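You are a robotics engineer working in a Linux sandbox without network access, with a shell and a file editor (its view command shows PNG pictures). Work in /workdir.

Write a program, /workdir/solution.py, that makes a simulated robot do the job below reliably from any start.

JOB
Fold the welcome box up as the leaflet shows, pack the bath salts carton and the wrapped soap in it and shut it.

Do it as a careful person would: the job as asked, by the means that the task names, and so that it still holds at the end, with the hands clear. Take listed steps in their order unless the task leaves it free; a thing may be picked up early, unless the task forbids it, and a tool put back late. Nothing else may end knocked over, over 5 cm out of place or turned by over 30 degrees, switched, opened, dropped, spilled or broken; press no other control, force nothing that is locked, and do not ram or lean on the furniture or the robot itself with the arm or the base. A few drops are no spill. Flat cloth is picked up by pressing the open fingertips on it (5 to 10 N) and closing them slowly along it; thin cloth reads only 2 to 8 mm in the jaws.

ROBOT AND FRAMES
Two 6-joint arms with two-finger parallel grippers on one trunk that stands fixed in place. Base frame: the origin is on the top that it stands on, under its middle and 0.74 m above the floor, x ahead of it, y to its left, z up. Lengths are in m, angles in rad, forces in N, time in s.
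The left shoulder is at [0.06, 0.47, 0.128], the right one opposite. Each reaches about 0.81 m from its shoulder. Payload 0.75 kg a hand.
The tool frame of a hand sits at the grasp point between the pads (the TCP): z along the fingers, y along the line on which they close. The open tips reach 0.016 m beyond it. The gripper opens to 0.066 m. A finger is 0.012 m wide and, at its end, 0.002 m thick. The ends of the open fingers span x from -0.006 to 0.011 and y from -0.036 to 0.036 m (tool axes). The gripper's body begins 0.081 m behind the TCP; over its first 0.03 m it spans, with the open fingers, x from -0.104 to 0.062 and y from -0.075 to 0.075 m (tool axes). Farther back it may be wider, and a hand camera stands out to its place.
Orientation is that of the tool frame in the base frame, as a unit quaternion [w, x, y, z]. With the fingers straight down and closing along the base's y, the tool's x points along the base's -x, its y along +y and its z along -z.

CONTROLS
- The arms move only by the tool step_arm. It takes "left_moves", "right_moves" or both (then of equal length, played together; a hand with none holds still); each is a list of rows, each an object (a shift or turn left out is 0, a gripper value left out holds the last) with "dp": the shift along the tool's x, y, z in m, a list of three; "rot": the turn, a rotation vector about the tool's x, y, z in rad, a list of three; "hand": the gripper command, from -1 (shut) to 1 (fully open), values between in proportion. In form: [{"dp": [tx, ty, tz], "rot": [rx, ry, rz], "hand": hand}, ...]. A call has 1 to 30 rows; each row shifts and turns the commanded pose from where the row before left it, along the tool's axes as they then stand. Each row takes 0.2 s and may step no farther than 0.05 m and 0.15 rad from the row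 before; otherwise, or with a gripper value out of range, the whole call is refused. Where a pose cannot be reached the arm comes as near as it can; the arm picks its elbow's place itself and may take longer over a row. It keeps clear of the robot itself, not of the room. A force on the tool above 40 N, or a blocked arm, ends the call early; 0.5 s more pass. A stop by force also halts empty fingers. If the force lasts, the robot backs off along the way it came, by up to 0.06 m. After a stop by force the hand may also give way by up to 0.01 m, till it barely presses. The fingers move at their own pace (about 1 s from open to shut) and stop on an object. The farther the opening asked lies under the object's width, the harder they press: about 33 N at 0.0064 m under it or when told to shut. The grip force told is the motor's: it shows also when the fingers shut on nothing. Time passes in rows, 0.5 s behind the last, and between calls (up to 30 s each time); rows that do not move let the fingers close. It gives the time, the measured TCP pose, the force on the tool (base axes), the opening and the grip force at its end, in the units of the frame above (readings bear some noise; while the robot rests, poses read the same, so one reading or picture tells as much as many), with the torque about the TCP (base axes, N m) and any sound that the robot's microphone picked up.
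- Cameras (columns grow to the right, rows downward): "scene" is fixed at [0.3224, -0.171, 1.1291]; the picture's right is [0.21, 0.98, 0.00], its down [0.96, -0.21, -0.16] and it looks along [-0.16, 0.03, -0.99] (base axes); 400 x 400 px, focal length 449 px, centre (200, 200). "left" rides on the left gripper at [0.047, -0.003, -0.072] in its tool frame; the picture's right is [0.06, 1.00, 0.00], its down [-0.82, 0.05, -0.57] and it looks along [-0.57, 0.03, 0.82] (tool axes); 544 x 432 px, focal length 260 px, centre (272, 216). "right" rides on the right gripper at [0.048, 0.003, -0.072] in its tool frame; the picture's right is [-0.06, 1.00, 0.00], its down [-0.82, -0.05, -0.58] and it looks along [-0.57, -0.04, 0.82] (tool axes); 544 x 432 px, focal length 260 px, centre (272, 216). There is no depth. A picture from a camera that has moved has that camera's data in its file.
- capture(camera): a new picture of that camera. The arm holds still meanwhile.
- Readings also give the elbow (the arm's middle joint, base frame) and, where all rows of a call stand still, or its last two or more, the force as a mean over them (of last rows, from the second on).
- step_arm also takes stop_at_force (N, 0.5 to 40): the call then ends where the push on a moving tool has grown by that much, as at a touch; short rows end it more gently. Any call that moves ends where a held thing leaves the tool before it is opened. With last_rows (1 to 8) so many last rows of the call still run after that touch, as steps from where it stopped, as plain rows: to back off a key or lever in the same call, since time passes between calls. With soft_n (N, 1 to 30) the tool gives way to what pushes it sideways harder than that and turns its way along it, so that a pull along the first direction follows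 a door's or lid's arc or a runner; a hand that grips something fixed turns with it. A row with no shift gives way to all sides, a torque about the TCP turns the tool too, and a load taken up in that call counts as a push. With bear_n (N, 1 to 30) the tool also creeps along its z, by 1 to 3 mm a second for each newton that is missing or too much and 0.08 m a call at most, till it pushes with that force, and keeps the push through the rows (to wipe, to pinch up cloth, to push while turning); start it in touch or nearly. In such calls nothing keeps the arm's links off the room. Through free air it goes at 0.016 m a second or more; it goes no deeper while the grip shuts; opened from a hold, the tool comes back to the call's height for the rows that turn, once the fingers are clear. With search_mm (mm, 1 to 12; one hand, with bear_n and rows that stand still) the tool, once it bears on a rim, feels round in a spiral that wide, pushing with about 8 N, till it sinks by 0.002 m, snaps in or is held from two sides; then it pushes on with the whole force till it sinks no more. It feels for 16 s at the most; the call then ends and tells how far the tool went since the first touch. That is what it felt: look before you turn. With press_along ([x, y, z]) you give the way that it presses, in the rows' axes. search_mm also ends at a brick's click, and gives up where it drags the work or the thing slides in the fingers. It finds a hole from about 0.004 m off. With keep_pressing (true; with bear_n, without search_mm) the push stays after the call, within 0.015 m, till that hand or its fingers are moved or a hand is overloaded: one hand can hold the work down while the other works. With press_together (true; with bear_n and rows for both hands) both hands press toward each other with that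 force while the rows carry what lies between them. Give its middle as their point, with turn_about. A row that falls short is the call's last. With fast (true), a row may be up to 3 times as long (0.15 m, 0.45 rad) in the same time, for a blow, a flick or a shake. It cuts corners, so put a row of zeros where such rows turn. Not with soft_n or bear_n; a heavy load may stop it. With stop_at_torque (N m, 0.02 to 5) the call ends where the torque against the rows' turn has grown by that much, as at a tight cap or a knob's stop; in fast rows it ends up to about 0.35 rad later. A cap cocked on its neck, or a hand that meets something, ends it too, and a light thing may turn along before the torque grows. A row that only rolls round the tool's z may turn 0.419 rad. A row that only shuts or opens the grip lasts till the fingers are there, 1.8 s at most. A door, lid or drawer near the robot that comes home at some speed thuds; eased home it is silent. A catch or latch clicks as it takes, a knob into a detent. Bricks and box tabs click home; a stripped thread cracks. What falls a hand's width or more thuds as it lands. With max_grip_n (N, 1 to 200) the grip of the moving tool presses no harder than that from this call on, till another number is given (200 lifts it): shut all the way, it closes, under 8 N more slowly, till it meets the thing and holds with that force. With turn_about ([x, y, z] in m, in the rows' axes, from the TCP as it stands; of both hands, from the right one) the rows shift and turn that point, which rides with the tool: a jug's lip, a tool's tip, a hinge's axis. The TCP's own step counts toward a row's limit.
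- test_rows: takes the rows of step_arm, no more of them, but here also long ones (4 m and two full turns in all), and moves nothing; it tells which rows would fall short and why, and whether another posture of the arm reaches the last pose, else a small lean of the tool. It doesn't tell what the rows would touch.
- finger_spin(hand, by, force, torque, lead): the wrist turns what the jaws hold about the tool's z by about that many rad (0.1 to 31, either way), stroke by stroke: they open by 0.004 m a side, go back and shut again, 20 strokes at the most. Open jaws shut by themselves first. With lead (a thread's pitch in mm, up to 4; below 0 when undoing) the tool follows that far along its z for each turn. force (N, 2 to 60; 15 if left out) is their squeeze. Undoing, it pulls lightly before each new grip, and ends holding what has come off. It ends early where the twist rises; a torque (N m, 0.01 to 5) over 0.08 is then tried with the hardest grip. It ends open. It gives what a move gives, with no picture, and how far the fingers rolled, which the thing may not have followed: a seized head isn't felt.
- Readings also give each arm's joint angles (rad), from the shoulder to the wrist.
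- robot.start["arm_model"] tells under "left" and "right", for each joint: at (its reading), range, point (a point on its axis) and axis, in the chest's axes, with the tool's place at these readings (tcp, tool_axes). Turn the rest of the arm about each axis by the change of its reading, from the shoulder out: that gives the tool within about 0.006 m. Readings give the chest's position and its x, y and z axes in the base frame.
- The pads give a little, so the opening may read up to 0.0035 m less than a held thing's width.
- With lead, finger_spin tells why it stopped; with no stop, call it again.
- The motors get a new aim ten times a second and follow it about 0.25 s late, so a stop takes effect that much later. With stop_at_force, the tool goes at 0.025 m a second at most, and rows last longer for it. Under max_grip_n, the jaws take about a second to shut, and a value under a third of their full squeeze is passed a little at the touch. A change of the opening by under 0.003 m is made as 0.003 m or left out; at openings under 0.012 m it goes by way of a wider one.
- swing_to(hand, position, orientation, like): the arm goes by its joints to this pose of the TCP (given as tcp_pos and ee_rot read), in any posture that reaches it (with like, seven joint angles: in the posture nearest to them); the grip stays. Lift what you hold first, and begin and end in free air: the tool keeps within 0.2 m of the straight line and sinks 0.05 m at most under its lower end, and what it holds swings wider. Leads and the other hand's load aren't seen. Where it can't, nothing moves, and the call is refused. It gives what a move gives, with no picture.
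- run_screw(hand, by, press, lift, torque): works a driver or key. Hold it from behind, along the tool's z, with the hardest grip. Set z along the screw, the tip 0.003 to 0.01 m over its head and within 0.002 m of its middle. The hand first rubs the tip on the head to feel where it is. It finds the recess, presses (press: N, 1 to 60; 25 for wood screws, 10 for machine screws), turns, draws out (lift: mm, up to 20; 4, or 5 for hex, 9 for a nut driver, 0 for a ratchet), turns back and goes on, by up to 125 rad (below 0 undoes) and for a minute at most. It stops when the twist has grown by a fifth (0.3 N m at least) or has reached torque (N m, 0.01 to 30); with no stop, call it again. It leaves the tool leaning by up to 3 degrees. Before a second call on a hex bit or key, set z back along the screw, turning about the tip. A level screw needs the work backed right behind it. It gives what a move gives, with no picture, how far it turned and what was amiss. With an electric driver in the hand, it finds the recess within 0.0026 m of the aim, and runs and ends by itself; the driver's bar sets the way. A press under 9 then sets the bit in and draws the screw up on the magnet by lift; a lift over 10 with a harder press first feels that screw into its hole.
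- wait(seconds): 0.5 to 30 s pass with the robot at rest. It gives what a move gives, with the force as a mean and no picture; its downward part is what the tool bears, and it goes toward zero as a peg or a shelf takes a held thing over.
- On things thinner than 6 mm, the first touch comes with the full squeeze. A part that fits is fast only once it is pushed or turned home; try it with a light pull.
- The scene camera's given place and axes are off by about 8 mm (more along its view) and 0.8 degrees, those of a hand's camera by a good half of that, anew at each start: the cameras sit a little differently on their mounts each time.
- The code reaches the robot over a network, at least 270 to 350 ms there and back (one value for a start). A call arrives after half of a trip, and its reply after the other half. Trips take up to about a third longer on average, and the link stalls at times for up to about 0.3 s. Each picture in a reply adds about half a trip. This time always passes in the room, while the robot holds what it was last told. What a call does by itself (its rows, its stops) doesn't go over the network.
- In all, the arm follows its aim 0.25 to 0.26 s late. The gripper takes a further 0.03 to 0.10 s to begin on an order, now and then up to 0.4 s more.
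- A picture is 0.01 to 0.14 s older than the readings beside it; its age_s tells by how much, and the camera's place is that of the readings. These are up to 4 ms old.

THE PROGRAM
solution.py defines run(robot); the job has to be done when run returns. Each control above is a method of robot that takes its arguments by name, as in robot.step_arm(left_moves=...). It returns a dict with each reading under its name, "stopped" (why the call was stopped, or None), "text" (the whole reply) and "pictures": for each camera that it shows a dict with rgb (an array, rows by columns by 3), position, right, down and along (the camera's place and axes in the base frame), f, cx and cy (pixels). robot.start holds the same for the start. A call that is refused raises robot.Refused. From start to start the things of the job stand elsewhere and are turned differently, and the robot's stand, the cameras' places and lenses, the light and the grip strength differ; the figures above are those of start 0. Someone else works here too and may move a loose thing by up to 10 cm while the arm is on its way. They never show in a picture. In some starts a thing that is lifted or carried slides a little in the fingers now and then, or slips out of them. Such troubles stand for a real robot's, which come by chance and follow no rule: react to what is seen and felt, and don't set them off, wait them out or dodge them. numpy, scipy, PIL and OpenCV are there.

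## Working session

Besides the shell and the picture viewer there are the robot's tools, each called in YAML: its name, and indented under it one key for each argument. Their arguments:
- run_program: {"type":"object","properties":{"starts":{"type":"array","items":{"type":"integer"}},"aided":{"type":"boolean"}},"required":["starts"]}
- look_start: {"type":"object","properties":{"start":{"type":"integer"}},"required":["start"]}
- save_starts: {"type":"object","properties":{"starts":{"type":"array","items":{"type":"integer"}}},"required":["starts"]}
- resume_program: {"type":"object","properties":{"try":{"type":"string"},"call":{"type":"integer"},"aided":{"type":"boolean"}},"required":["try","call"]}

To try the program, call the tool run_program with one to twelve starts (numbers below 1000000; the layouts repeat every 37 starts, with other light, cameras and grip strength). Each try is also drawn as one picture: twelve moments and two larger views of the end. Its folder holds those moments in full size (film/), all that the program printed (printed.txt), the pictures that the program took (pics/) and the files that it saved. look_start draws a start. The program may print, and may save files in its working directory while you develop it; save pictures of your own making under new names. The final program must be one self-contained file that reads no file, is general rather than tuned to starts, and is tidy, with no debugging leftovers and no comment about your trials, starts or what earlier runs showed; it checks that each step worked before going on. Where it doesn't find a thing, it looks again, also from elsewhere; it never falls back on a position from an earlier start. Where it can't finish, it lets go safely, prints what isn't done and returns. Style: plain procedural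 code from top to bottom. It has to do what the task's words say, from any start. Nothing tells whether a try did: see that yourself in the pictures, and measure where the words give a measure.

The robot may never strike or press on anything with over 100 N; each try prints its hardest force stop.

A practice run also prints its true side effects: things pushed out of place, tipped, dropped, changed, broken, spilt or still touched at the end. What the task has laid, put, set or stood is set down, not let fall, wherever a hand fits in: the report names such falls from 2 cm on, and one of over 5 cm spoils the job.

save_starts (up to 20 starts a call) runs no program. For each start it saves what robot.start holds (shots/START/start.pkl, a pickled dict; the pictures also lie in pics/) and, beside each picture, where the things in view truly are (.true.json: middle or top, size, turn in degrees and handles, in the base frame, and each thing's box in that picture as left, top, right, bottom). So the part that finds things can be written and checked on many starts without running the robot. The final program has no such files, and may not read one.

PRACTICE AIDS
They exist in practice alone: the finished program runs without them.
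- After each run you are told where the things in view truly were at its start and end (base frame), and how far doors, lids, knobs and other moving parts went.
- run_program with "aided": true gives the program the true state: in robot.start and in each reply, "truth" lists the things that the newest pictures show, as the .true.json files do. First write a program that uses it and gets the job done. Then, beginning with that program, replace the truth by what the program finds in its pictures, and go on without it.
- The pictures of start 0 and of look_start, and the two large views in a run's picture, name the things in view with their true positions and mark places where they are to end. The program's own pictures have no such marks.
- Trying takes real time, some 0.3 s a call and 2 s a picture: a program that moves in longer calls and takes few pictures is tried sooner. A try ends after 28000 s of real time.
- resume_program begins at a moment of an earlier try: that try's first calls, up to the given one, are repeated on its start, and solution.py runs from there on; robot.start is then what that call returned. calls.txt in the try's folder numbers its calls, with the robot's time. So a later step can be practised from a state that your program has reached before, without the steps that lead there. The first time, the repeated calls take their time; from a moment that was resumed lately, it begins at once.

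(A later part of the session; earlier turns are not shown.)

View /workdir/v/a.png

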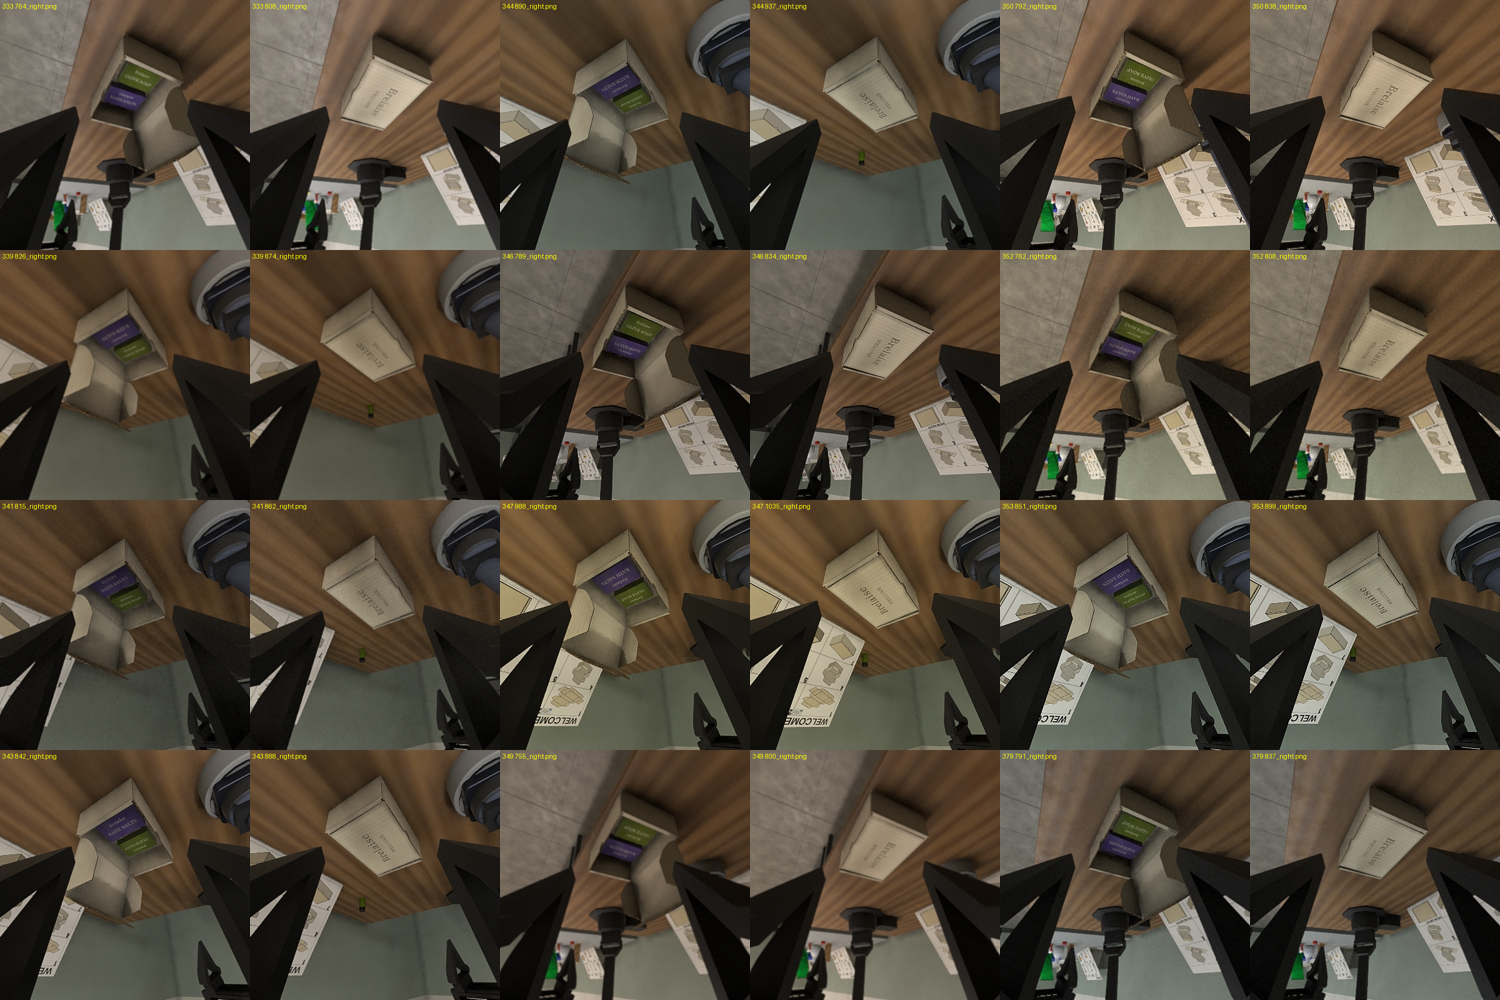

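run_program:
  starts: [354,355,356,357,358,359,360,361,362,363,364,367]

```text
start 354: the program ran to its end; ended at 1368 s after 902 calls; force stops 0; side effects: none; picture: runs/101_start354/film.png
truly, at the start (base frame, m): welcome box middle [0.067, -0.164, 0.001], turned -119.0 degrees; bath salts carton middle [0.151, 0.249, 0.009], turned 121.0 degrees; welcome box inside top [0.071, -0.166, 0.002], turned -119.0 degrees; wrapped soap middle [0.328, 0.15, 0.009], turned -42.0 degrees; leaflet middle [0.528, -0.262, 0.133], turned -91.0 degrees; welcome box tuck flap middle [0.285, -0.284, 0.001], turned to -0.0 degrees (shut 90.0, open 0.0); welcome box left lid wing middle [0.264, -0.16, 0.001], turned to 0.0 degrees (shut 90.0, open 0.0); welcome box lid middle [0.214, -0.245, 0.001], turned to -0.0 degrees (shut 90.0, open 0.0); guest shampoo miniature middle [0.44, 0.25, 0.028], turned 171.0 degrees; welcome box left inner wall middle [0.152, -0.011, 0.001], turned to 0.0 degrees (shut 90.0, open 0.0); welcome box left back ear middle [0.192, -0.11, 0.001], turned to 0.0 degrees (shut 90.0, open 0.0); welcome box left wall top middle [0.137, -0.037, 0.001], turned to 0.0 degrees (shut 90.0, open 0.0); welcome box right lid wing middle [0.168, -0.333, 0.001], turned to 0.0 degrees (shut 90.0, open 0.0); welcome box back wall middle [0.141, -0.205, 0.001], turned to -0.0 degrees (shut 90.0, open 0.0); welcome box left outer wall middle [0.123, -0.064, 0.001], turned to -0.0 degrees (shut 90.0, open 0.0); welcome box right back ear middle [0.088, -0.299, 0.001], turned to 0.0 degrees (shut 90.0, open 0.0)
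truly, at the end (base frame, m): welcome box left wall top middle [0.19, 0.082, 0.058], turned to 88.9 degrees (shut 90.0, open 0.0); welcome box right wall top middle [0.18, -0.086, 0.058], turned to 88.2 degrees (shut 90.0, open 0.0); welcome box left outer wall middle [0.19, 0.084, 0.03], turned to 89.6 degrees (shut 90.0, open 0.0); welcome box right outer wall middle [0.18, -0.088, 0.03], turned to 89.5 degrees (shut 90.0, open 0.0); welcome box left lid wing middle [0.188, 0.073, 0.035], turned to 97.5 degrees (shut 90.0, open 0.0); welcome box left inner wall middle [0.19, 0.079, 0.03], turned to 91.0 degrees (shut 90.0, open 0.0); welcome box right lid wing middle [0.18, -0.076, 0.035], turned to 97.7 degrees (shut 90.0, open 0.0); welcome box right inner wall middle [0.181, -0.083, 0.03], turned to 91.3 degrees (shut 90.0, open 0.0); guest shampoo miniature middle [0.44, 0.25, 0.028], turned 171.0 degrees; welcome box lid middle [0.185, -0.002, 0.056], turned to 90.9 degrees (shut 90.0, open 0.0); leaflet middle [0.528, -0.262, 0.133], turned -91.0 degrees; welcome box back wall middle [0.24, -0.005, 0.03], turned to 91.2 degrees (shut 90.0, open 0.0); welcome box front wall middle [0.129, 0.001, 0.029], turned to 89.2 degrees (shut 90.0, open 0.0)
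truly, parts that move: welcome box tuck flap turns from 90 (shut) to 0 (open) degrees: -0 at the start, -3.7 to 121.7 on the way, 88.6 at the end; welcome box left lid wing turns from 90 (shut) to 0 (open) degrees: 0 at the start, -2.8 to 170.5 on the way, 97.5 at the end; welcome box lid turns from 90 (shut) to 0 (open) degrees: -0 at the start, -25.6 to 91 on the way, 90.9 at the end; welcome box left inner wall turns from 90 (shut) to 0 (open) degrees: 0 at the start, -0.1 to 95.6 on the way, 91 at the end; welcome box left back ear turns from 90 (shut) to 0 (open) degrees: 0 at the start, 0 to 147.8 on the way, 89.5 at the end; welcome box left wall top turns from 90 (shut) to 0 (open) degrees: 0 at the start, -0.1 to 103.6 on the way, 88.9 at the end; welcome box right lid wing turns from 90 (shut) to 0 (open) degrees: 0 at the start, -0.6 to 169.8 on the way, 97.7 at the end; welcome box back wall turns from 90 (shut) to 0 (open) degrees: -0 at the start, -0.5 to 140.5 on the way, 91.2 at the end
bath salts carton packed: the left hand missed the bath salts carton
bath salts carton packed: stopped in row 5 (left hand): the held thing left the tool; the commanded pose is now the measured one
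The box is folded, packed and shut.

start 355: the program ran to its end; ended at 1428 s after 859 calls; force stops 0; side effects: none; picture: runs/101_start355/film.png
truly, at the start (base frame, m): welcome box middle [0.115, -0.241, 0.001], turned -124.0 degrees; bath salts carton middle [0.392, 0.039, 0.009], turned 99.0 degrees; welcome box inside top [0.118, -0.243, 0.002], turned -124.0 degrees; welcome box left inner wall middle [0.213, -0.095, 0.001], turned to 0.0 degrees (shut 90.0, open 0.0); welcome box left wall top middle [0.196, -0.12, 0.001], turned to 0.0 degrees (shut 90.0, open 0.0); welcome box lid middle [0.254, -0.335, 0.001], turned to -0.0 degrees (shut 90.0, open 0.0); welcome box right lid wing middle [0.201, -0.418, 0.001], turned to 0.0 degrees (shut 90.0, open 0.0); welcome box tuck flap middle [0.321, -0.379, 0.001], turned to -0.0 degrees (shut 90.0, open 0.0); welcome box left outer wall middle [0.179, -0.146, 0.001], turned to -0.0 degrees (shut 90.0, open 0.0); welcome box back wall middle [0.185, -0.288, 0.001], turned to -0.0 degrees (shut 90.0, open 0.0); welcome box left back ear middle [0.244, -0.198, 0.001], turned to 0.0 degrees (shut 90.0, open 0.0); welcome box right back ear middle [0.124, -0.377, 0.001], turned to 0.0 degrees (shut 90.0, open 0.0); welcome box left lid wing middle [0.311, -0.254, 0.001], turned to 0.0 degrees (shut 90.0, open 0.0); welcome box left front ear middle [0.106, -0.105, 0.001], turned to -0.0 degrees (shut 90.0, open 0.0); leaflet middle [0.498, -0.269, 0.133], turned -85.0 degrees; welcome box right outer wall middle [0.051, -0.336, 0.001], turned to -0.0 degrees (shut 90.0, open 0.0)
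truly, at the end (base frame, m): welcome box right wall top middle [0.188, -0.082, 0.058], turned to 88.1 degrees (shut 90.0, open 0.0); welcome box left wall top middle [0.187, 0.085, 0.058], turned to 88.7 degrees (shut 90.0, open 0.0); welcome box right outer wall middle [0.188, -0.085, 0.03], turned to 89.5 degrees (shut 90.0, open 0.0); welcome box right lid wing middle [0.187, -0.073, 0.035], turned to 98.3 degrees (shut 90.0, open 0.0); welcome box right inner wall middle [0.188, -0.08, 0.03], turned to 91.3 degrees (shut 90.0, open 0.0); welcome box left outer wall middle [0.187, 0.087, 0.03], turned to 89.6 degrees (shut 90.0, open 0.0); welcome box left lid wing middle [0.186, 0.075, 0.035], turned to 99.0 degrees (shut 90.0, open 0.0); welcome box left inner wall middle [0.187, 0.082, 0.03], turned to 91.2 degrees (shut 90.0, open 0.0); leaflet middle [0.498, -0.269, 0.133], turned -85.0 degrees; guest shampoo miniature middle [0.44, 0.25, 0.028], turned 171.0 degrees; welcome box lid middle [0.187, 0.001, 0.056], turned to 91.1 degrees (shut 90.0, open 0.0); welcome box back wall middle [0.243, 0.002, 0.03], turned to 91.0 degrees (shut 90.0, open 0.0); welcome box front wall middle [0.131, 0.001, 0.029], turned to 89.4 degrees (shut 90.0, open 0.0)
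truly, parts that move: welcome box left inner wall turns from 90 (shut) to 0 (open) degrees: 0 at the start, 0 to 104 on the way, 91.2 at the end; welcome box left wall top turns from 90 (shut) to 0 (open) degrees: 0 at the start, -0.1 to 103.5 on the way, 88.7 at the end; welcome box lid turns from 90 (shut) to 0 (open) degrees: -0 at the start, -28.8 to 91.1 on the way, 91.1 at the end; welcome box right lid wing turns from 90 (shut) to 0 (open) degrees: 0 at the start, -0.8 to 170.5 on the way, 98.3 at the end; welcome box tuck flap turns from 90 (shut) to 0 (open) degrees: -0 at the start, -3 to 120.8 on the way, 88.5 at the end; welcome box left outer wall turns from 90 (shut) to 0 (open) degrees: -0 at the start, -0.1 to 90.5 on the way, 89.6 at the end; welcome box back wall turns from 90 (shut) to 0 (open) degrees: -0 at the start, -0.4 to 141.1 on the way, 91 at the end; welcome box left back ear turns from 90 (shut) to 0 (open) degrees: 0 at the start, 0 to 145.2 on the way, 89.5 at the end
front wall up: stopped in row 11 (left hand): the held thing left the tool; the commanded pose is now the measured one
The box is folded, packed and shut.

start 356: the program ran to its end; ended at 1204 s after 738 calls; force stops 0; side effects: none; picture: runs/101_start356/film.png
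truly, at the start (base frame, m): welcome box middle [0.258, 0.02, 0.001], turned 119.0 degrees; bath salts carton middle [0.259, -0.299, 0.009], turned -41.0 degrees; welcome box inside top [0.255, 0.018, 0.002], turned 119.0 degrees; wrapped soap middle [0.026, -0.157, 0.011], turned 79.0 degrees; welcome box front wall middle [0.332, 0.062, 0.001], turned to -0.0 degrees (shut 90.0, open 0.0); welcome box left front ear middle [0.383, -0.033, 0.001], turned to -0.0 degrees (shut 90.0, open 0.0); welcome box left outer wall middle [0.314, -0.079, 0.001], turned to 0.0 degrees (shut 90.0, open 0.0); welcome box left wall top middle [0.329, -0.106, 0.001], turned to 0.0 degrees (shut 90.0, open 0.0); welcome box right front ear middle [0.278, 0.155, 0.001], turned to -0.0 degrees (shut 90.0, open 0.0); welcome box left inner wall middle [0.344, -0.133, 0.001], turned to 0.0 degrees (shut 90.0, open 0.0); welcome box back wall middle [0.185, -0.021, 0.001], turned to -0.0 degrees (shut 90.0, open 0.0); welcome box right outer wall middle [0.202, 0.12, 0.001], turned to -0.0 degrees (shut 90.0, open 0.0); welcome box left back ear middle [0.239, -0.114, 0.001], turned to 0.0 degrees (shut 90.0, open 0.0); welcome box right wall top middle [0.187, 0.147, 0.001], turned to -0.0 degrees (shut 90.0, open 0.0); welcome box right back ear middle [0.133, 0.074, 0.001], turned to 0.0 degrees (shut 90.0, open 0.0); welcome box right inner wall middle [0.172, 0.173, 0.001], turned to -0.0 degrees (shut 90.0, open 0.0)
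truly, at the end (base frame, m): welcome box left wall top middle [0.264, -0.089, 0.058], turned to 88.3 degrees (shut 90.0, open 0.0); welcome box right wall top middle [0.264, 0.079, 0.058], turned to 89.5 degrees (shut 90.0, open 0.0); welcome box left outer wall middle [0.264, -0.091, 0.03], turned to 89.5 degrees (shut 90.0, open 0.0); welcome box left lid wing middle [0.265, -0.079, 0.035], turned to 99.5 degrees (shut 90.0, open 0.0); welcome box left inner wall middle [0.264, -0.086, 0.03], turned to 91.2 degrees (shut 90.0, open 0.0); welcome box right outer wall middle [0.264, 0.081, 0.03], turned to 89.5 degrees (shut 90.0, open 0.0); welcome box right lid wing middle [0.265, 0.069, 0.035], turned to 98.6 degrees (shut 90.0, open 0.0); welcome box right inner wall middle [0.264, 0.076, 0.03], turned to 90.4 degrees (shut 90.0, open 0.0); welcome box lid middle [0.264, -0.005, 0.056], turned to 91.1 degrees (shut 90.0, open 0.0); welcome box back wall middle [0.208, -0.005, 0.03], turned to 91.1 degrees (shut 90.0, open 0.0); welcome box front wall middle [0.32, -0.005, 0.029], turned to 89.3 degrees (shut 90.0, open 0.0)
truly, parts that move: welcome box front wall turns from 90 (shut) to 0 (open) degrees: -0 at the start, -25.1 to 150.9 on the way, 89.3 at the end; welcome box left front ear turns from 90 (shut) to 0 (open) degrees: -0 at the start, -23.1 to 147.3 on the way, 89.5 at the end; welcome box left outer wall turns from 90 (shut) to 0 (open) degrees: 0 at the start, -2.9 to 90.5 on the way, 89.5 at the end; welcome box left wall top turns from 90 (shut) to 0 (open) degrees: 0 at the start, 0 to 103.6 on the way, 88.3 at the end; welcome box right front ear turns from 90 (shut) to 0 (open) degrees: -0 at the start, -23.1 to 146.1 on the way, 89.5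 at the end; welcome box left inner wall turns from 90 (shut) to 0 (open) degrees: 0 at the start, 0 to 107.3 on the way, 91.2 at the end; welcome box back wall turns from 90 (shut) to 0 (open) degrees: -0 at the start, -0.1 to 140.4 on the way, 91.1 at the end; welcome box right outer wall turns from 90 (shut) to 0 (open) degrees: -0 at the start, -1.1 to 90.4 on the way, 89.5 at the end
The box is folded, packed and shut.

start 357: the program ran to its end; ended at 1454 s after 905 calls; force stops 0; side effects: none; picture: runs/101_start357/film.png
truly, at the start (base frame, m): welcome box middle [0.15, -0.158, 0.001], turned -89.0 degrees; bath salts carton middle [0.289, 0.102, 0.009], turned -157.0 degrees; welcome box inside top [0.154, -0.158, 0.002], turned -89.0 degrees; wrapped soap middle [0.342, 0.009, 0.009], turned -14.0 degrees; welcome box right lid wing middle [0.322, -0.252, 0.001], turned to 0.0 degrees (shut 90.0, open 0.0); welcome box left lid wing middle [0.317, -0.055, 0.001], turned to 0.0 degrees (shut 90.0, open 0.0); leaflet middle [0.52, -0.183, 0.133], turned -91.0 degrees; welcome box lid middle [0.318, -0.153, 0.001], turned to 0.0 degrees (shut 90.0, open 0.0); welcome box right back ear middle [0.236, -0.264, 0.001], turned to 0.0 degrees (shut 90.0, open 0.0); welcome box tuck flap middle [0.398, -0.151, 0.001], turned to -0.0 degrees (shut 90.0, open 0.0); welcome box left back ear middle [0.23, -0.048, 0.001], turned to 0.0 degrees (shut 90.0, open 0.0); welcome box back wall middle [0.235, -0.156, 0.001], turned to -0.0 degrees (shut 90.0, open 0.0); welcome box left inner wall middle [0.146, 0.018, 0.001], turned to -0.0 degrees (shut 90.0, open 0.0); welcome box right outer wall middle [0.153, -0.272, 0.001],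 turned to -0.0 degrees (shut 90.0, open 0.0); welcome box left wall top middle [0.147, -0.012, 0.001], turned to -0.0 degrees (shut 90.0, open 0.0); welcome box right wall top middle [0.154, -0.303, 0.001], turned to -0.0 degrees (shut 90.0, open 0.0)
truly, at the end (base frame, m): welcome box middle [0.193, 0.001, 0.001], turned -94.0 degrees; welcome box left wall top middle [0.199, 0.084, 0.058], turned to 89.0 degrees (shut 90.0, open 0.0); welcome box right wall top middle [0.187, -0.083, 0.058], turned to 88.1 degrees (shut 90.0, open 0.0); welcome box left outer wall middle [0.199, 0.086, 0.03], turned to 89.6 degrees (shut 90.0, open 0.0); welcome box left lid wing middle [0.197, 0.075, 0.035], turned to 99.2 degrees (shut 90.0, open 0.0); welcome box right outer wall middle [0.187, -0.085, 0.03], turned to 89.5 degrees (shut 90.0, open 0.0); welcome box left inner wall middle [0.199, 0.082, 0.03], turned to 90.9 degrees (shut 90.0, open 0.0); welcome box right lid wing middle [0.187, -0.073, 0.035], turned to 99.4 degrees (shut 90.0, open 0.0); welcome box right inner wall middle [0.187, -0.08, 0.03], turned to 91.5 degrees (shut 90.0, open 0.0); guest shampoo miniature middle [0.44, 0.25, 0.028], turned 171.0 degrees; welcome box lid middle [0.193, 0.001, 0.056], turned to 91.0 degrees (shut 90.0, open 0.0); leaflet middle [0.52, -0.183, 0.133], turned -91.0 degrees; welcome box back wall middle [0.248, -0.003, 0.03], turned to 91.1 degrees (shut 90.0, open 0.0); welcome box front wall middle [0.137, 0.004, 0.029], turned to 89.3 degrees (shut 90.0, open 0.0); welcome box tuck flap middle [0.139, 0.004, 0.028], turned to 88.6 degrees (shut 90.0, open 0.0)
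truly, parts that move: welcome box right lid wing turns from 90 (shut) to 0 (open) degrees: 0 at the start, -0.6 to 171.5 on the way, 99.4 at the end; welcome box left lid wing turns from 90 (shut) to 0 (open) degrees: 0 at the start, -3.4 to 172 on the way, 99.2 at the end; welcome box lid turns from 90 (shut) to 0 (open) degrees: 0 at the start, -27.1 to 91 on the way, 91 at the end; welcome box right back ear turns from 90 (shut) to 0 (open) degrees: 0 at the start, -0.4 to 148.3 on the way, 89.5 at the end; welcome box tuck flap turns from 90 (shut) to 0 (open) degrees: -0 at the start, -2.7 to 120.8 on the way, 88.6 at the end; welcome box left back ear turns from 90 (shut) to 0 (open) degrees: 0 at the start, 0 to 146.6 on the way, 89.5 at the end; welcome box back wall turns from 90 (shut) to 0 (open) degrees: -0 at the start, -0.1 to 140.4 on the way, 91.1 at the end; welcome box left inner wall turns from 90 (shut) to 0 (open) degrees: -0 at the start, -0 to 96 on the way, 90.9 at the end
The box is folded, packed and shut.

start 358: the program ran to its end; ended at 1287 s after 826 calls; force stops 0; side effects: none; picture: runs/101_start358/film.png
truly, at the start (base frame, m): welcome box middle [0.061, -0.196, 0.001], turned -59.0 degrees; bath salts carton middle [0.186, 0.095, 0.009], turned -31.0 degrees; welcome box inside top [0.064, -0.194, 0.002], turned -59.0 degrees; wrapped soap middle [0.238, 0.257, 0.009], turned 120.0 degrees; welcome box tuck flap middle [0.273, -0.067, 0.001], turned to -0.0 degrees (shut 90.0, open 0.0); welcome box lid middle [0.204, -0.109, 0.001], turned to -0.0 degrees (shut 90.0, open 0.0); welcome box left lid wing middle [0.154, -0.023, 0.001], turned to 0.0 degrees (shut 90.0, open 0.0); leaflet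 middle [0.497, -0.119, 0.133], turned -90.0 degrees; welcome box right lid wing middle [0.257, -0.192, 0.001], turned to 0.0 degrees (shut 90.0, open 0.0); welcome box back wall middle [0.133, -0.152, 0.001], turned to -0.0 degrees (shut 90.0, open 0.0); welcome box left back ear middle [0.075, -0.061, 0.001], turned to 0.0 degrees (shut 90.0, open 0.0); welcome box right inner wall middle [0.152, -0.346, 0.001], turned to 0.0 degrees (shut 90.0, open 0.0); welcome box right back ear middle [0.188, -0.245, 0.001], turned to 0.0 degrees (shut 90.0, open 0.0); welcome box right wall top middle [0.136, -0.32, 0.001], turned to 0.0 degrees (shut 90.0, open 0.0); welcome box right outer wall middle [0.12, -0.294, 0.001], turned to -0.0 degrees (shut 90.0, open 0.0); guest shampoo miniature middle [0.44, 0.25, 0.028], turned 171.0 degrees
truly, at the end (base frame, m): welcome box right wall top middle [0.173, -0.086, 0.058], turned to 87.6 degrees (shut 90.0, open 0.0); welcome box left wall top middle [0.181, 0.081, 0.058], turned to 89.4 degrees (shut 90.0, open 0.0); welcome box right outer wall middle [0.173, -0.089, 0.03], turned to 89.5 degrees (shut 90.0, open 0.0); welcome box right lid wing middle [0.173, -0.077, 0.035], turned to 97.6 degrees (shut 90.0, open 0.0); welcome box right inner wall middle [0.173, -0.084, 0.03], turned to 92.1 degrees (shut 90.0, open 0.0); welcome box left outer wall middle [0.182, 0.083, 0.03], turned to 89.6 degrees (shut 90.0, open 0.0); welcome box left lid wing middle [0.18, 0.072, 0.035], turned to 98.9 degrees (shut 90.0, open 0.0); welcome box left inner wall middle [0.181, 0.078, 0.03], turned to 90.5 degrees (shut 90.0, open 0.0); welcome box lid middle [0.177, -0.003, 0.056], turned to 90.9 degrees (shut 90.0, open 0.0);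 guest shampoo miniature middle [0.44, 0.25, 0.028], turned 171.0 degrees; welcome box back wall middle [0.233, -0.005, 0.03], turned to 91.2 degrees (shut 90.0, open 0.0); leaflet middle [0.497, -0.119, 0.133], turned -90.0 degrees; welcome box front wall middle [0.121, 0.0, 0.029], turned to 89.2 degrees (shut 90.0, open 0.0)
truly, parts that move: welcome box tuck flap turns from 90 (shut) to 0 (open) degrees: -0 at the start, -7.4 to 121.1 on the way, 88.6 at the end; welcome box lid turns from 90 (shut) to 0 (open) degrees: -0 at the start, -24.6 to 91 on the way, 90.9 at the end; welcome box left lid wing turns from 90 (shut) to 0 (open) degrees: 0 at the start, -4 to 170.5 on the way, 98.9 at the end; welcome box right lid wing turns from 90 (shut) to 0 (open) degrees: 0 at the start, -0.3 to 172 on the way, 97.6 at the end; welcome box back wall turns from 90 (shut) to 0 (open) degrees: -0 at the start, -0.2 to 140.2 on the way, 91.2 at the end; welcome box left back ear turns from 90 (shut) to 0 (open) degrees: 0 at the start, -0.9 to 148.5 on the way, 89.5 at the end; welcome box right inner wall turns from 90 (shut) to 0 (open) degrees: 0 at the start, -5.7 to 108.1 on the way, 92.1 at the end; welcome box right back ear turns from 90 (shut) to 0 (open) degrees: 0 at the start, -0.5 to 148.2 on the way, 89.5 at the end
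The box is folded, packed and shut.

start 359: the program ran to its end; ended at 1529 s after 948 calls; force stops 0; side effects: none; picture: runs/101_start359/film.png
truly, at the start (base frame, m): welcome box middle [0.122, -0.146, 0.001], turned -85.0 degrees; bath salts carton middle [0.159, 0.235, 0.009], turned -149.0 degrees; welcome box inside top [0.126, -0.146, 0.002], turned -85.0 degrees; wrapped soap middle [0.29, 0.116, 0.009], turned 153.0 degrees; welcome box left lid wing middle [0.282, -0.032, 0.001], turned to 0.0 degrees (shut 90.0, open 0.0); welcome box right lid wing middle [0.3, -0.229, 0.001], turned to 0.0 degrees (shut 90.0, open 0.0); guest shampoo miniature middle [0.44, 0.25, 0.028], turned 171.0 degrees; welcome box lid middle [0.289, -0.131, 0.001], turned to -0.0 degrees (shut 90.0, open 0.0); welcome box tuck flap middle [0.369, -0.124, 0.001], turned to -0.0 degrees (shut 90.0, open 0.0); welcome box left back ear middle [0.194, -0.031, 0.001], turned to 0.0 degrees (shut 90.0, open 0.0); welcome box right back ear middle [0.214, -0.246, 0.001], turned to 0.0 degrees (shut 90.0, open 0.0); welcome box back wall middle [0.206, -0.139, 0.001], turned to -0.0 degrees (shut 90.0, open 0.0); leaflet middle [0.536, -0.145, 0.133], turned -89.0 degrees; welcome box left inner wall middle [0.106, 0.029, 0.001], turned to 0.0 degrees (shut 90.0, open 0.0); welcome box right outer wall middle [0.132, -0.26, 0.001], turned to -0.0 degrees (shut 90.0, open 0.0); welcome box left wall top middle [0.108, -0.002, 0.001], turned to 0.0 degrees (shut 90.0, open 0.0)
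truly, at the end (base frame, m): welcome box left wall top middle [0.184, 0.086, 0.058], turned to 88.8 degrees (shut 90.0, open 0.0); welcome box right wall top middle [0.186, -0.081, 0.058], turned to 88.6 degrees (shut 90.0, open 0.0); welcome box left outer wall middle [0.184, 0.089, 0.03], turned to 89.6 degrees (shut 90.0, open 0.0); welcome box left lid wing middle [0.183, 0.077, 0.035], turned to 98.8 degrees (shut 90.0, open 0.0); welcome box left inner wall middle [0.184, 0.084, 0.03], turned to 91.2 degrees (shut 90.0, open 0.0); welcome box right outer wall middle [0.186, -0.083, 0.03], turned to 89.5 degrees (shut 90.0, open 0.0); welcome box right lid wing middle [0.185, -0.072, 0.035], turned to 98.9 degrees (shut 90.0, open 0.0); welcome box right inner wall middle [0.186, -0.079, 0.03], turned to 91.0 degrees (shut 90.0, open 0.0); guest shampoo miniature middle [0.44, 0.25, 0.028], turned 171.0 degrees; welcome box lid middle [0.185, 0.003, 0.056], turned to 90.8 degrees (shut 90.0, open 0.0); welcome box back wall middle [0.241, 0.003, 0.03], turned to 91.3 degrees (shut 90.0, open 0.0); welcome box front wall middle [0.129, 0.002, 0.029], turned to 89.1 degrees (shut 90.0, open 0.0); welcome box tuck flap middle [0.131, 0.002, 0.028], turned to 88.8 degrees (shut 90.0, open 0.0); leaflet middle [0.536, -0.145, 0.133], turned -89.0 degrees
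truly, parts that move: welcome box left lid wing turns from 90 (shut) to 0 (open) degrees: 0 at the start, -5.6 to 172 on the way, 98.8 at the end; welcome box right lid wing turns from 90 (shut) to 0 (open) degrees: 0 at the start, 0 to 172 on the way, 98.9 at the end; welcome box lid turns from 90 (shut) to 0 (open) degrees: -0 at the start, -26.4 to 90.8 on the way, 90.8 at the end; welcome box tuck flap turns from 90 (shut) to 0 (open) degrees: -0 at the start, -1.4 to 122 on the way, 88.8 at the end; welcome box left back ear turns from 90 (shut) to 0 (open) degrees: 0 at the start, 0 to 148 on the way, 89.5 at the end; welcome box right back ear turns from 90 (shut) to 0 (open) degrees: 0 at the start, -0.5 to 153.1 on the way, 89.5 at the end; welcome box back wall turns from 90 (shut) to 0 (open) degrees: -0 at the start, -0.1 to 140.7 on the way, 91.3 at the end; welcome box left inner wall turns from 90 (shut) to 0 (open) degrees: 0 at the start, 0 to 108.4 on the way, 91.2 at the end
The box is folded, packed and shut.

start 360: the program ran to its end; ended at 1393 s after 895 calls; force stops 0; side effects: none; picture: runs/101_start360/film.png
truly, at the start (base frame, m): welcome box middle [0.11, -0.206, 0.001], turned -58.0 degrees; bath salts carton middle [0.281, 0.049, 0.009], turned 129.0 degrees; welcome box inside top [0.113, -0.204, 0.002], turned -58.0 degrees; wrapped soap middle [0.447, 0.073, 0.009], turned -167.0 degrees; welcome box right inner wall middle [0.202, -0.356, 0.001], turned to 0.0 degrees (shut 90.0, open 0.0); leaflet middle [0.5, -0.236, 0.133], turned -101.0 degrees; welcome box right wall top middle [0.186, -0.33, 0.001], turned to 0.0 degrees (shut 90.0, open 0.0); welcome box right back ear middle [0.237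, -0.255, 0.001], turned to 0.0 degrees (shut 90.0, open 0.0); welcome box right outer wall middle [0.17, -0.303, 0.001], turned to -0.0 degrees (shut 90.0, open 0.0); guest shampoo miniature middle [0.44, 0.25, 0.028], turned 171.0 degrees; welcome box right lid wing middle [0.306, -0.201, 0.001], turned to 0.0 degrees (shut 90.0, open 0.0); welcome box right front ear middle [0.096, -0.341, 0.001], turned to -0.0 degrees (shut 90.0, open 0.0); welcome box back wall middle [0.182, -0.162, 0.001], turned to -0.0 degrees (shut 90.0, open 0.0)
truly, at the end (base frame, m): welcome box right wall top middle [0.183, -0.087, 0.058], turned to 88.5 degrees (shut 90.0, open 0.0); welcome box left wall top middle [0.185, 0.081, 0.058], turned to 89.6 degrees (shut 90.0, open 0.0); welcome box right outer wall middle [0.183, -0.089, 0.03], turned to 89.5 degrees (shut 90.0, open 0.0); welcome box right lid wing middle [0.182, -0.078, 0.035], turned to 98.1 degrees (shut 90.0, open 0.0); welcome box right inner wall middle [0.183, -0.084, 0.03], turned to 91.2 degrees (shut 90.0, open 0.0); welcome box left outer wall middle [0.185, 0.083, 0.03], turned to 89.5 degrees (shut 90.0, open 0.0); welcome box left lid wing middle [0.184, 0.071, 0.035], turned to 98.9 degrees (shut 90.0, open 0.0); welcome box left inner wall middle [0.185, 0.078, 0.03], turned to 90.3 degrees (shut 90.0, open 0.0); guest shampoo miniature middle [0.44, 0.25, 0.028], turned 171.0 degrees; leaflet middle [0.5, -0.236, 0.133], turned -101.0 degrees; welcome box lid middle [0.184, -0.003, 0.056], turned to 91.1 degrees (shut 90.0, open 0.0); welcome box back wall middle [0.239, -0.004, 0.03], turned to 91.0 degrees (shut 90.0, open 0.0); welcome box front wall middle [0.127, -0.002, 0.029], turned to 89.4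 degrees (shut 90.0, open 0.0)
truly, parts that move: welcome box right inner wall turns from 90 (shut) to 0 (open) degrees: 0 at the start, -7.1 to 106.8 on the way, 91.2 at the end; welcome box right wall top turns from 90 (shut) to 0 (open) degrees: 0 at the start, -7.8 to 101.9 on the way, 88.5 at the end; welcome box right back ear turns from 90 (shut) to 0 (open) degrees: 0 at the start, -0.4 to 150.9 on the way, 89.5 at the end; welcome box right outer wall turns from 90 (shut) to 0 (open) degrees: -0 at the start, -19.5 to 90.5 on the way, 89.5 at the end; welcome box right lid wing turns from 90 (shut) to 0 (open) degrees: 0 at the start, 0 to 172 on the way, 98.1 at the end; welcome box right front ear turns from 90 (shut) to 0 (open) degrees: -0 at the start, -29.6 to 144.5 on the way, 89.5 at the end; welcome box back wall turns from 90 (shut) to 0 (open) degrees: -0 at the start, -0.5 to 140.7 on the way, 91 at the end; welcome box lid turns from 90 (shut) to 0 (open) degrees: -0 at the start, -25.2 to 91.1 on the way, 91.1 at the end
side wall+: no room for the right hand
The box is folded, packed and shut.

start 361: the program ran to its end; ended at 1369 s after 843 calls; force stops 0; side effects: none; picture: runs/101_start361/film.png
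truly, at the start (base frame, m): welcome box middle [0.055, -0.215, 0.001], turned -95.0 degrees; bath salts carton middle [0.08, 0.141, 0.009], turned 36.0 degrees; welcome box inside top [0.059, -0.215, 0.002], turned -95.0 degrees; wrapped soap middle [0.377, 0.107, 0.009], turned 80.0 degrees; leaflet middle [0.445, -0.272, 0.133], turned -105.0 degrees; welcome box right lid wing middle [0.216, -0.328, 0.001], turned to 0.0 degrees (shut 90.0, open 0.0); guest shampoo miniature middle [0.44, 0.25, 0.028], turned 171.0 degrees; welcome box tuck flap middle [0.302, -0.236, 0.001], turned to -0.0 degrees (shut 90.0, open 0.0); welcome box right back ear middle [0.128, -0.33, 0.001], turned to 0.0 degrees (shut 90.0, open 0.0); welcome box lid middle [0.222, -0.229, 0.001], turned to -0.0 degrees (shut 90.0, open 0.0); welcome box back wall middle [0.139, -0.222, 0.001], turned to -0.0 degrees (shut 90.0, open 0.0); welcome box right inner wall middle [0.04, -0.39, 0.001], turned to 0.0 degrees (shut 90.0, open 0.0); welcome box right wall top middle [0.043, -0.36, 0.001], turned to 0.0 degrees (shut 90.0, open 0.0); welcome box right outer wall middle [0.045, -0.329, 0.001], turned to -0.0 degrees (shut 90.0, open 0.0); welcome box left lid wing middle [0.232, -0.131, 0.001], turned to 0.0 degrees (shut 90.0, open 0.0); welcome box left back ear middle [0.146, -0.114, 0.001], turned to 0.0 degrees (shut 90.0, open 0.0)
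truly, at the end (base frame, m): welcome box right wall top middle [0.185, -0.093, 0.058], turned to 88.4 degrees (shut 90.0, open 0.0); leaflet middle [0.445, -0.272, 0.133], turned -105.0 degrees; welcome box left wall top middle [0.201, 0.074, 0.058], turned to 91.2 degrees (shut 90.0, open 0.0); welcome box right outer wall middle [0.185, -0.096, 0.03], turned to 89.5 degrees (shut 90.0, open 0.0); welcome box right lid wing middle [0.185, -0.084, 0.035], turned to 97.8 degrees (shut 90.0, open 0.0); welcome box right inner wall middle [0.185, -0.09, 0.03], turned to 90.9 degrees (shut 90.0, open 0.0); welcome box left outer wall middle [0.201, 0.076, 0.03], turned to 89.5 degrees (shut 90.0, open 0.0); welcome box left lid wing middle [0.199, 0.064, 0.035], turned to 98.3 degrees (shut 90.0, open 0.0); welcome box left inner wall middle [0.2, 0.071, 0.03], turned to 88.6 degrees (shut 90.0, open 0.0); guest shampoo miniature middle [0.44, 0.25, 0.028], turned 171.0 degrees; welcome box lid middle [0.193, -0.01, 0.056], turned to 91.0 degrees (shut 90.0, open 0.0); welcome box back wall middle [0.248, -0.015, 0.03], turned to 91.1 degrees (shut 90.0, open 0.0); welcome box front wall middle [0.137, -0.005, 0.029], turned to 89.3 degrees (shut 90.0, open 0.0)
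truly, parts that move: welcome box right lid wing turns from 90 (shut) to 0 (open) degrees: 0 at the start, 0 to 172 on the way, 97.8 at the end; welcome box tuck flap turns from 90 (shut) to 0 (open) degrees: -0 at the start, -4.6 to 121.4 on the way, 88.5 at the end; welcome box right back ear turns from 90 (shut) to 0 (open) degrees: 0 at the start, -0.4 to 146.4 on the way, 89.5 at the end; welcome box lid turns from 90 (shut) to 0 (open) degrees: -0 at the start, -25.7 to 91 on the way, 91 at the end; welcome box back wall turns from 90 (shut) to 0 (open) degrees: -0 at the start, -0.1 to 141 on the way, 91.1 at the end; welcome box right inner wall turns from 90 (shut) to 0 (open) degrees: 0 at the start, -8.3 to 95.9 on the way, 90.9 at the end; welcome box right wall top turns from 90 (shut) to 0 (open) degrees: 0 at the start, -9 to 103.4 on the way, 88.4 at the end; welcome box right outer wall turns from 90 (shut) to 0 (open) degrees: -0 at the start, -14.9 to 90.5 on the way, 89.5 at the end
The box is folded, packed and shut.

start 362: the program ran to its end; ended at 1321 s after 838 calls; force stops 0; side effects: none; picture: runs/101_start362/film.png
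truly, at the start (base frame, m): welcome box middle [0.082, -0.168, 0.001], turned -108.0 degrees; bath salts carton middle [0.104, 0.143, 0.009], turned 11.0 degrees; welcome box inside top [0.086, -0.169, 0.002], turned -108.0 degrees; wrapped soap middle [0.238, 0.229, 0.009], turned 171.0 degrees; leaflet middle [0.463, -0.064, 0.133], turned -84.0 degrees; welcome box tuck flap middle [0.318, -0.245, 0.001], turned to -0.0 degrees (shut 90.0, open 0.0); guest shampoo miniature middle [0.44, 0.25, 0.028], turned 171.0 degrees; welcome box lid middle [0.241, -0.22, 0.001], turned to -0.0 degrees (shut 90.0, open 0.0); welcome box right lid wing middle [0.213, -0.315, 0.001], turned to 0.0 degrees (shut 90.0, open 0.0); welcome box left lid wing middle [0.274, -0.127, 0.001], turned to 0.0 degrees (shut 90.0, open 0.0); welcome box left inner wall middle [0.136, -0.001, 0.001], turned to 0.0 degrees (shut 90.0, open 0.0); welcome box left back ear middle [0.194, -0.091, 0.001], turned to 0.0 degrees (shut 90.0, open 0.0); welcome box left wall top middle [0.127, -0.03, 0.001], turned to 0.0 degrees (shut 90.0, open 0.0); welcome box left outer wall middle [0.117, -0.059, 0.001], turned to -0.0 degrees (shut 90.0, open 0.0); welcome box back wall middle [0.162, -0.194, 0.001], turned to -0.0 degrees (shut 90.0, open 0.0); welcome box right back ear middle [0.127, -0.297, 0.001], turned to 0.0 degrees (shut 90.0, open 0.0)
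truly, at the end (base frame, m): welcome box middle [0.185, -0.006, 0.001], turned -90.0 degrees; welcome box right wall top middle [0.186, -0.089, 0.058], turned to 88.5 degrees (shut 90.0, open 0.0); welcome box left wall top middle [0.184, 0.078, 0.058], turned to 89.0 degrees (shut 90.0, open 0.0); welcome box right outer wall middle [0.186, -0.092, 0.03], turned to 89.5 degrees (shut 90.0, open 0.0); welcome box right lid wing middle [0.185, -0.08, 0.035], turned to 98.6 degrees (shut 90.0, open 0.0); welcome box right inner wall middle [0.186, -0.087, 0.03], turned to 91.2 degrees (shut 90.0, open 0.0); welcome box left outer wall middle [0.184, 0.081, 0.03], turned to 89.5 degrees (shut 90.0, open 0.0); welcome box left lid wing middle [0.183, 0.069, 0.035], turned to 98.9 degrees (shut 90.0, open 0.0); welcome box left inner wall middle [0.184, 0.076, 0.03], turned to 90.9 degrees (shut 90.0, open 0.0); guest shampoo miniature middle [0.44, 0.25, 0.028], turned 171.0 degrees; welcome box lid middle [0.185, -0.006, 0.056], turned to 90.9 degrees (shut 90.0, open 0.0); leaflet middle [0.463, -0.064, 0.133], turned -84.0 degrees; welcome box back wall middle [0.24, -0.005, 0.03], turned to 91.2 degrees (shut 90.0, open 0.0); welcome box front wall middle [0.129, -0.006, 0.029], turned to 89.2 degrees (shut 90.0, open 0.0)
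truly, parts that move: welcome box tuck flap turns from 90 (shut) to 0 (open) degrees: -0 at the start, -1.1 to 121 on the way, 88.7 at the end; welcome box lid turns from 90 (shut) to 0 (open) degrees: -0 at the start, -23.4 to 90.9 on the way, 90.9 at the end; welcome box right lid wing turns from 90 (shut) to 0 (open) degrees: 0 at the start, -0.8 to 170.9 on the way, 98.6 at the end; welcome box left lid wing turns from 90 (shut) to 0 (open) degrees: 0 at the start, -3.6 to 171 on the way, 98.9 at the end; welcome box left inner wall turns from 90 (shut) to 0 (open) degrees: 0 at the start, -0.1 to 96.8 on the way, 90.9 at the end; welcome box left back ear turns from 90 (shut) to 0 (open) degrees: 0 at the start, -0.6 to 146.6 on the way, 89.5 at the end; welcome box left wall top turns from 90 (shut) to 0 (open) degrees: 0 at the start, -0.1 to 103.1 on the way, 89 at the end; welcome box left outer wall turns from 90 (shut) to 0 (open) degrees: -0 at the start, -1.1 to 90.4 on the way, 89.5 at the end
The box is folded, packed and shut.

start 363: the program ran to its end; ended at 1364 s after 875 calls; force stops 0; side effects: none; picture: runs/101_start363/film.png
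truly, at the start (base frame, m): welcome box middle [0.027, -0.164, 0.001], turned -124.0 degrees; bath salts carton middle [0.12, 0.197, 0.009], turned 160.0 degrees; welcome box inside top [0.03, -0.166, 0.002], turned -124.0 degrees; wrapped soap middle [0.314, 0.083, 0.009], turned -20.0 degrees; guest shampoo miniature middle [0.39, 0.3, 0.028], turned 171.0 degrees; leaflet middle [0.428, -0.211, 0.133], turned -85.0 degrees; welcome box tuck flap middle [0.232, -0.303, 0.001], turned to -0.0 degrees (shut 90.0, open 0.0); welcome box lid middle [0.166, -0.258, 0.001], turned to -0.0 degrees (shut 90.0, open 0.0); welcome box right lid wing middle [0.112, -0.341, 0.001], turned to 0.0 degrees (shut 90.0, open 0.0); welcome box left lid wing middle [0.223, -0.177, 0.001], turned to 0.0 degrees (shut 90.0, open 0.0); welcome box back wall middle [0.097, -0.211, 0.001], turned to -0.0 degrees (shut 90.0, open 0.0)
truly, at the end (base frame, m): leaflet middle [0.428, -0.211, 0.133], turned -85.0 degrees; welcome box left wall top middle [0.183, 0.081, 0.058], turned to 88.6 degrees (shut 90.0, open 0.0); welcome box right wall top middle [0.174, -0.086, 0.058], turned to 88.1 degrees (shut 90.0, open 0.0); guest shampoo miniature middle [0.39, 0.3, 0.028], turned 171.0 degrees; welcome box left outer wall middle [0.183, 0.084, 0.03], turned to 89.6 degrees (shut 90.0, open 0.0); welcome box right outer wall middle [0.174, -0.088, 0.03], turned to 89.5 degrees (shut 90.0, open 0.0); welcome box left lid wing middle [0.182, 0.072, 0.035], turned to 99.2 degrees (shut 90.0, open 0.0); welcome box left inner wall middle [0.183, 0.079, 0.03], turned to 91.3 degrees (shut 90.0, open 0.0); welcome box right lid wing middle [0.173, -0.076, 0.035], turned to 99.0 degrees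 (shut 90.0, open 0.0); welcome box right inner wall middle [0.174, -0.083, 0.03], turned to 91.6 degrees (shut 90.0, open 0.0); welcome box lid middle [0.178, -0.002, 0.056], turned to 90.9 degrees (shut 90.0, open 0.0); welcome box back wall middle [0.234, -0.005, 0.03], turned to 91.2 degrees (shut 90.0, open 0.0); welcome box front wall middle [0.122, 0.001, 0.029], turned to 89.2 degrees (shut 90.0, open 0.0)
truly, parts that move: welcome box tuck flap turns from 90 (shut) to 0 (open) degrees: -0 at the start, -6.1 to 121.2 on the way, 88.6 at the end; welcome box lid turns from 90 (shut) to 0 (open) degrees: -0 at the start, -26 to 91 on the way, 90.9 at the end; welcome box right lid wing turns from 90 (shut) to 0 (open) degrees: 0 at the start, 0 to 172 on the way, 99 at the end; welcome box left lid wing turns from 90 (shut) to 0 (open) degrees: 0 at the start, -5.5 to 172 on the way, 99.2 at the end; welcome box back wall turns from 90 (shut) to 0 (open) degrees: -0 at the start, -0.5 to 140.7 on the way, 91.2 at the end; welcome box left back ear turns from 90 (shut) to 0 (open) degrees: 0 at the start, -0.1 to 146.7 on the way, 89.5 at the end; welcome box right back ear turns from 90 (shut) to 0 (open) degrees: 0 at the start, -0.3 to 152.2 on the way, 89.5 at the end; welcome box left outer wall turns from 90 (shut) to 0 (open) degrees: -0 at the start, -0.3 to 90.4 on the way, 89.6 at the end
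The box is folded, packed and shut.

start 364: the program ran to its end; ended at 1561 s after 943 calls; force stops 0; side effects: none; picture: runs/101_start364/film.png
truly, at the start (base frame, m): welcome box middle [0.062, -0.208, 0.001], turned -89.0 degrees; bath salts carton middle [0.277, 0.045, 0.009], turned -90.0 degrees; welcome box inside top [0.066, -0.207, 0.002], turned -89.0 degrees; wrapped soap middle [0.454, 0.095, 0.009], turned -83.0 degrees; leaflet middle [0.46, -0.24, 0.133], turned -98.0 degrees; welcome box right lid wing middle [0.232, -0.305, 0.001], turned to 0.0 degrees (shut 90.0, open 0.0); welcome box tuck flap middle [0.31, -0.205, 0.001], turned to -0.0 degrees (shut 90.0, open 0.0); guest shampoo miniature middle [0.44, 0.25, 0.028], turned 171.0 degrees; welcome box lid middle [0.23, -0.206, 0.001], turned to -0.0 degrees (shut 90.0, open 0.0); welcome box right back ear middle [0.146, -0.315, 0.001], turned to 0.0 degrees (shut 90.0, open 0.0); welcome box back wall middle [0.146, -0.207, 0.001], turned to -0.0 degrees (shut 90.0, open 0.0); welcome box left lid wing middle [0.23, -0.107, 0.001], turned to 0.0 degrees (shut 90.0, open 0.0); welcome box right inner wall middle [0.063, -0.383, 0.001], turned to 0.0 degrees (shut 90.0, open 0.0); welcome box right outer wall middle [0.063, -0.322, 0.001], turned to -0.0 degrees (shut 90.0, open 0.0)
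truly, at the end (base frame, m): welcome box left wall top middle [0.185, 0.09, 0.058], turned to 90.2 degrees (shut 90.0, open 0.0); welcome box right wall top middle [0.186, -0.077, 0.058], turned to 88.4 degrees (shut 90.0, open 0.0); leaflet middle [0.46, -0.24, 0.133], turned -98.0 degrees; welcome box left outer wall middle [0.185, 0.092, 0.03], turned to 89.5 degrees (shut 90.0, open 0.0); welcome box left lid wing middle [0.184, 0.081, 0.035], turned to 98.5 degrees (shut 90.0, open 0.0); welcome box left inner wall middle [0.185, 0.088, 0.03], turned to 89.7 degrees (shut 90.0, open 0.0); welcome box right outer wall middle [0.186, -0.08, 0.03], turned to 89.5 degrees (shut 90.0, open 0.0); welcome box right lid wing middle [0.185, -0.068, 0.035], turned to 98.3 degrees (shut 90.0, open 0.0); welcome box right inner wall middle [0.186, -0.075, 0.03], turned to 91.3 degrees (shut 90.0, open 0.0); guest shampoo miniature middle [0.44, 0.25, 0.028], turned 171.0 degrees; welcome box lid middle [0.185, 0.006, 0.056], turned to 91.0 degrees (shut 90.0, open 0.0); welcome box back wall middle [0.241, 0.007, 0.03], turned to 91.2 degrees (shut 90.0, open 0.0); welcome box front wall middle [0.129, 0.006, 0.029], turned to 89.2 degrees (shut 90.0, open 0.0); welcome box tuck flap middle [0.131, 0.006, 0.028], turned to 88.6 degrees (shut 90.0, open 0.0)
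truly, parts that move: welcome box right lid wing turns from 90 (shut) to 0 (open) degrees: 0 at the start, -0.7 to 170.2 on the way, 98.3 at the end; welcome box tuck flap turns from 90 (shut) to 0 (open) degrees: -0 at the start, -0.6 to 120.6 on the way, 88.6 at the end; welcome box lid turns from 90 (shut) to 0 (open) degrees: -0 at the start, -28.6 to 91 on the way, 91 at the end; welcome box right back ear turns from 90 (shut) to 0 (open) degrees: 0 at the start, -0.5 to 152.3 on the way, 89.5 at the end; welcome box back wall turns from 90 (shut) to 0 (open) degrees: -0 at the start, -0 to 140.7 on the way, 91.2 at the end; welcome box left lid wing turns from 90 (shut) to 0 (open) degrees: 0 at the start, -5.3 to 172 on the way, 98.5 at the end; welcome box right inner wall turns from 90 (shut) to 0 (open) degrees: 0 at the start, -7.5 to 107 on the way, 91.3 at the end; welcome box right outer wall turns from 90 (shut) to 0 (open) degrees: -0 at the start, -17.2 to 90.5 on the way, 89.5 at the end
front wall up: the left hand missed the bath salts carton
The box is folded, packed and shut.

start 367: the program ran to its end; ended at 1190 s after 739 calls; force stops 0; side effects: none; picture: runs/101_start367/film.png
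truly, at the start (base frame, m): welcome box middle [0.155, 0.092, 0.001], turned 76.0 degrees; bath salts carton middle [0.158, -0.266, 0.009], turned 177.0 degrees; welcome box inside top [0.152, 0.093, 0.002], turned 76.0 degrees; wrapped soap middle [0.044, -0.201, 0.009], turned -11.0 degrees; welcome box front wall middle [0.237, 0.072, 0.001], turned to 0.0 degrees (shut 90.0, open 0.0); welcome box right front ear middle [0.262, 0.177, 0.001], turned to -0.0 degrees (shut 90.0, open 0.0); welcome box left front ear middle [0.21, -0.033, 0.001], turned to -0.0 degrees (shut 90.0, open 0.0); welcome box right outer wall middle [0.182, 0.203, 0.001], turned to -0.0 degrees (shut 90.0, open 0.0); welcome box left outer wall middle [0.128, -0.019, 0.001], turned to -0.0 degrees (shut 90.0, open 0.0); welcome box left wall top middle [0.121, -0.049, 0.001], turned to -0.0 degrees (shut 90.0, open 0.0); welcome box right inner wall middle [0.197, 0.262, 0.001], turned to -0.0 degrees (shut 90.0, open 0.0); welcome box left inner wall middle [0.114, -0.079, 0.001], turned to -0.0 degrees (shut 90.0, open 0.0); welcome box back wall middle [0.073, 0.112, 0.001], turned to -0.0 degrees (shut 90.0, open 0.0); welcome box right back ear middle [0.1, 0.216, 0.001], turned to -0.0 degrees (shut 90.0, open 0.0); welcome box left back ear middle [0.049, 0.006, 0.001], turned to 0.0 degrees (shut 90.0, open 0.0); welcome box lid middle [-0.008, 0.131, 0.001], turned to 0.0 degrees (shut 90.0, open 0.0)
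truly, at the end (base frame, m): welcome box middle [0.259, 0.002, 0.001], turned 91.0 degrees; welcome box right wall top middle [0.257, 0.086, 0.058], turned to 88.0 degrees (shut 90.0, open 0.0); welcome box left wall top middle [0.261, -0.081, 0.058], turned to 88.6 degrees (shut 90.0, open 0.0); welcome box right outer wall middle [0.257, 0.088, 0.03], turned to 89.5 degrees (shut 90.0, open 0.0); welcome box left outer wall middle [0.261, -0.084, 0.03], turned to 89.5 degrees (shut 90.0, open 0.0); welcome box right lid wing middle [0.258, 0.077, 0.035], turned to 98.2 degrees (shut 90.0, open 0.0); welcome box right inner wall middle [0.257, 0.084, 0.03], turned to 91.7 degrees (shut 90.0, open 0.0); welcome box left lid wing middle [0.261, -0.072, 0.035], turned to 97.9 degrees (shut 90.0, open 0.0); welcome box left inner wall middle [0.261, -0.078, 0.03], turned to 90.6 degrees (shut 90.0, open 0.0); welcome box lid middle [0.259, 0.002, 0.056], turned to 91.1 degrees (shut 90.0, open 0.0); welcome box back wall middle [0.203, 0.001, 0.03], turned to 91.1 degrees (shut 90.0, open 0.0); welcome box front wall middle [0.315, 0.004, 0.029], turned to 89.4 degrees (shut 90.0, open 0.0)
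truly, parts that move: welcome box front wall turns from 90 (shut) to 0 (open) degrees: 0 at the start, -33 to 150.7 on the way, 89.4 at the end; welcome box right front ear turns from 90 (shut) to 0 (open) degrees: -0 at the start, -22.5 to 146.8 on the way, 89.5 at the end; welcome box left front ear turns from 90 (shut) to 0 (open) degrees: -0 at the start, -22.5 to 146.2 on the way, 89.5 at the end; welcome box right outer wall turns from 90 (shut) to 0 (open) degrees: -0 at the start, -2 to 90.4 on the way, 89.5 at the end; welcome box left outer wall turns from 90 (shut) to 0 (open) degrees: -0 at the start, -0.8 to 90.5 on the way, 89.5 at the end; welcome box left wall top turns from 90 (shut) to 0 (open) degrees: -0 at the start, -0 to 101.2 on the way, 88.6 at the end; welcome box right inner wall turns from 90 (shut) to 0 (open) degrees: -0 at the start, -0.1 to 100.3 on the way, 91.7 at the end; welcome box left inner wall turns from 90 (shut) to 0 (open) degrees: -0 at the start, -0 to 96.2 on the way, 90.6 at the end
The box is folded, packed and shut.
```

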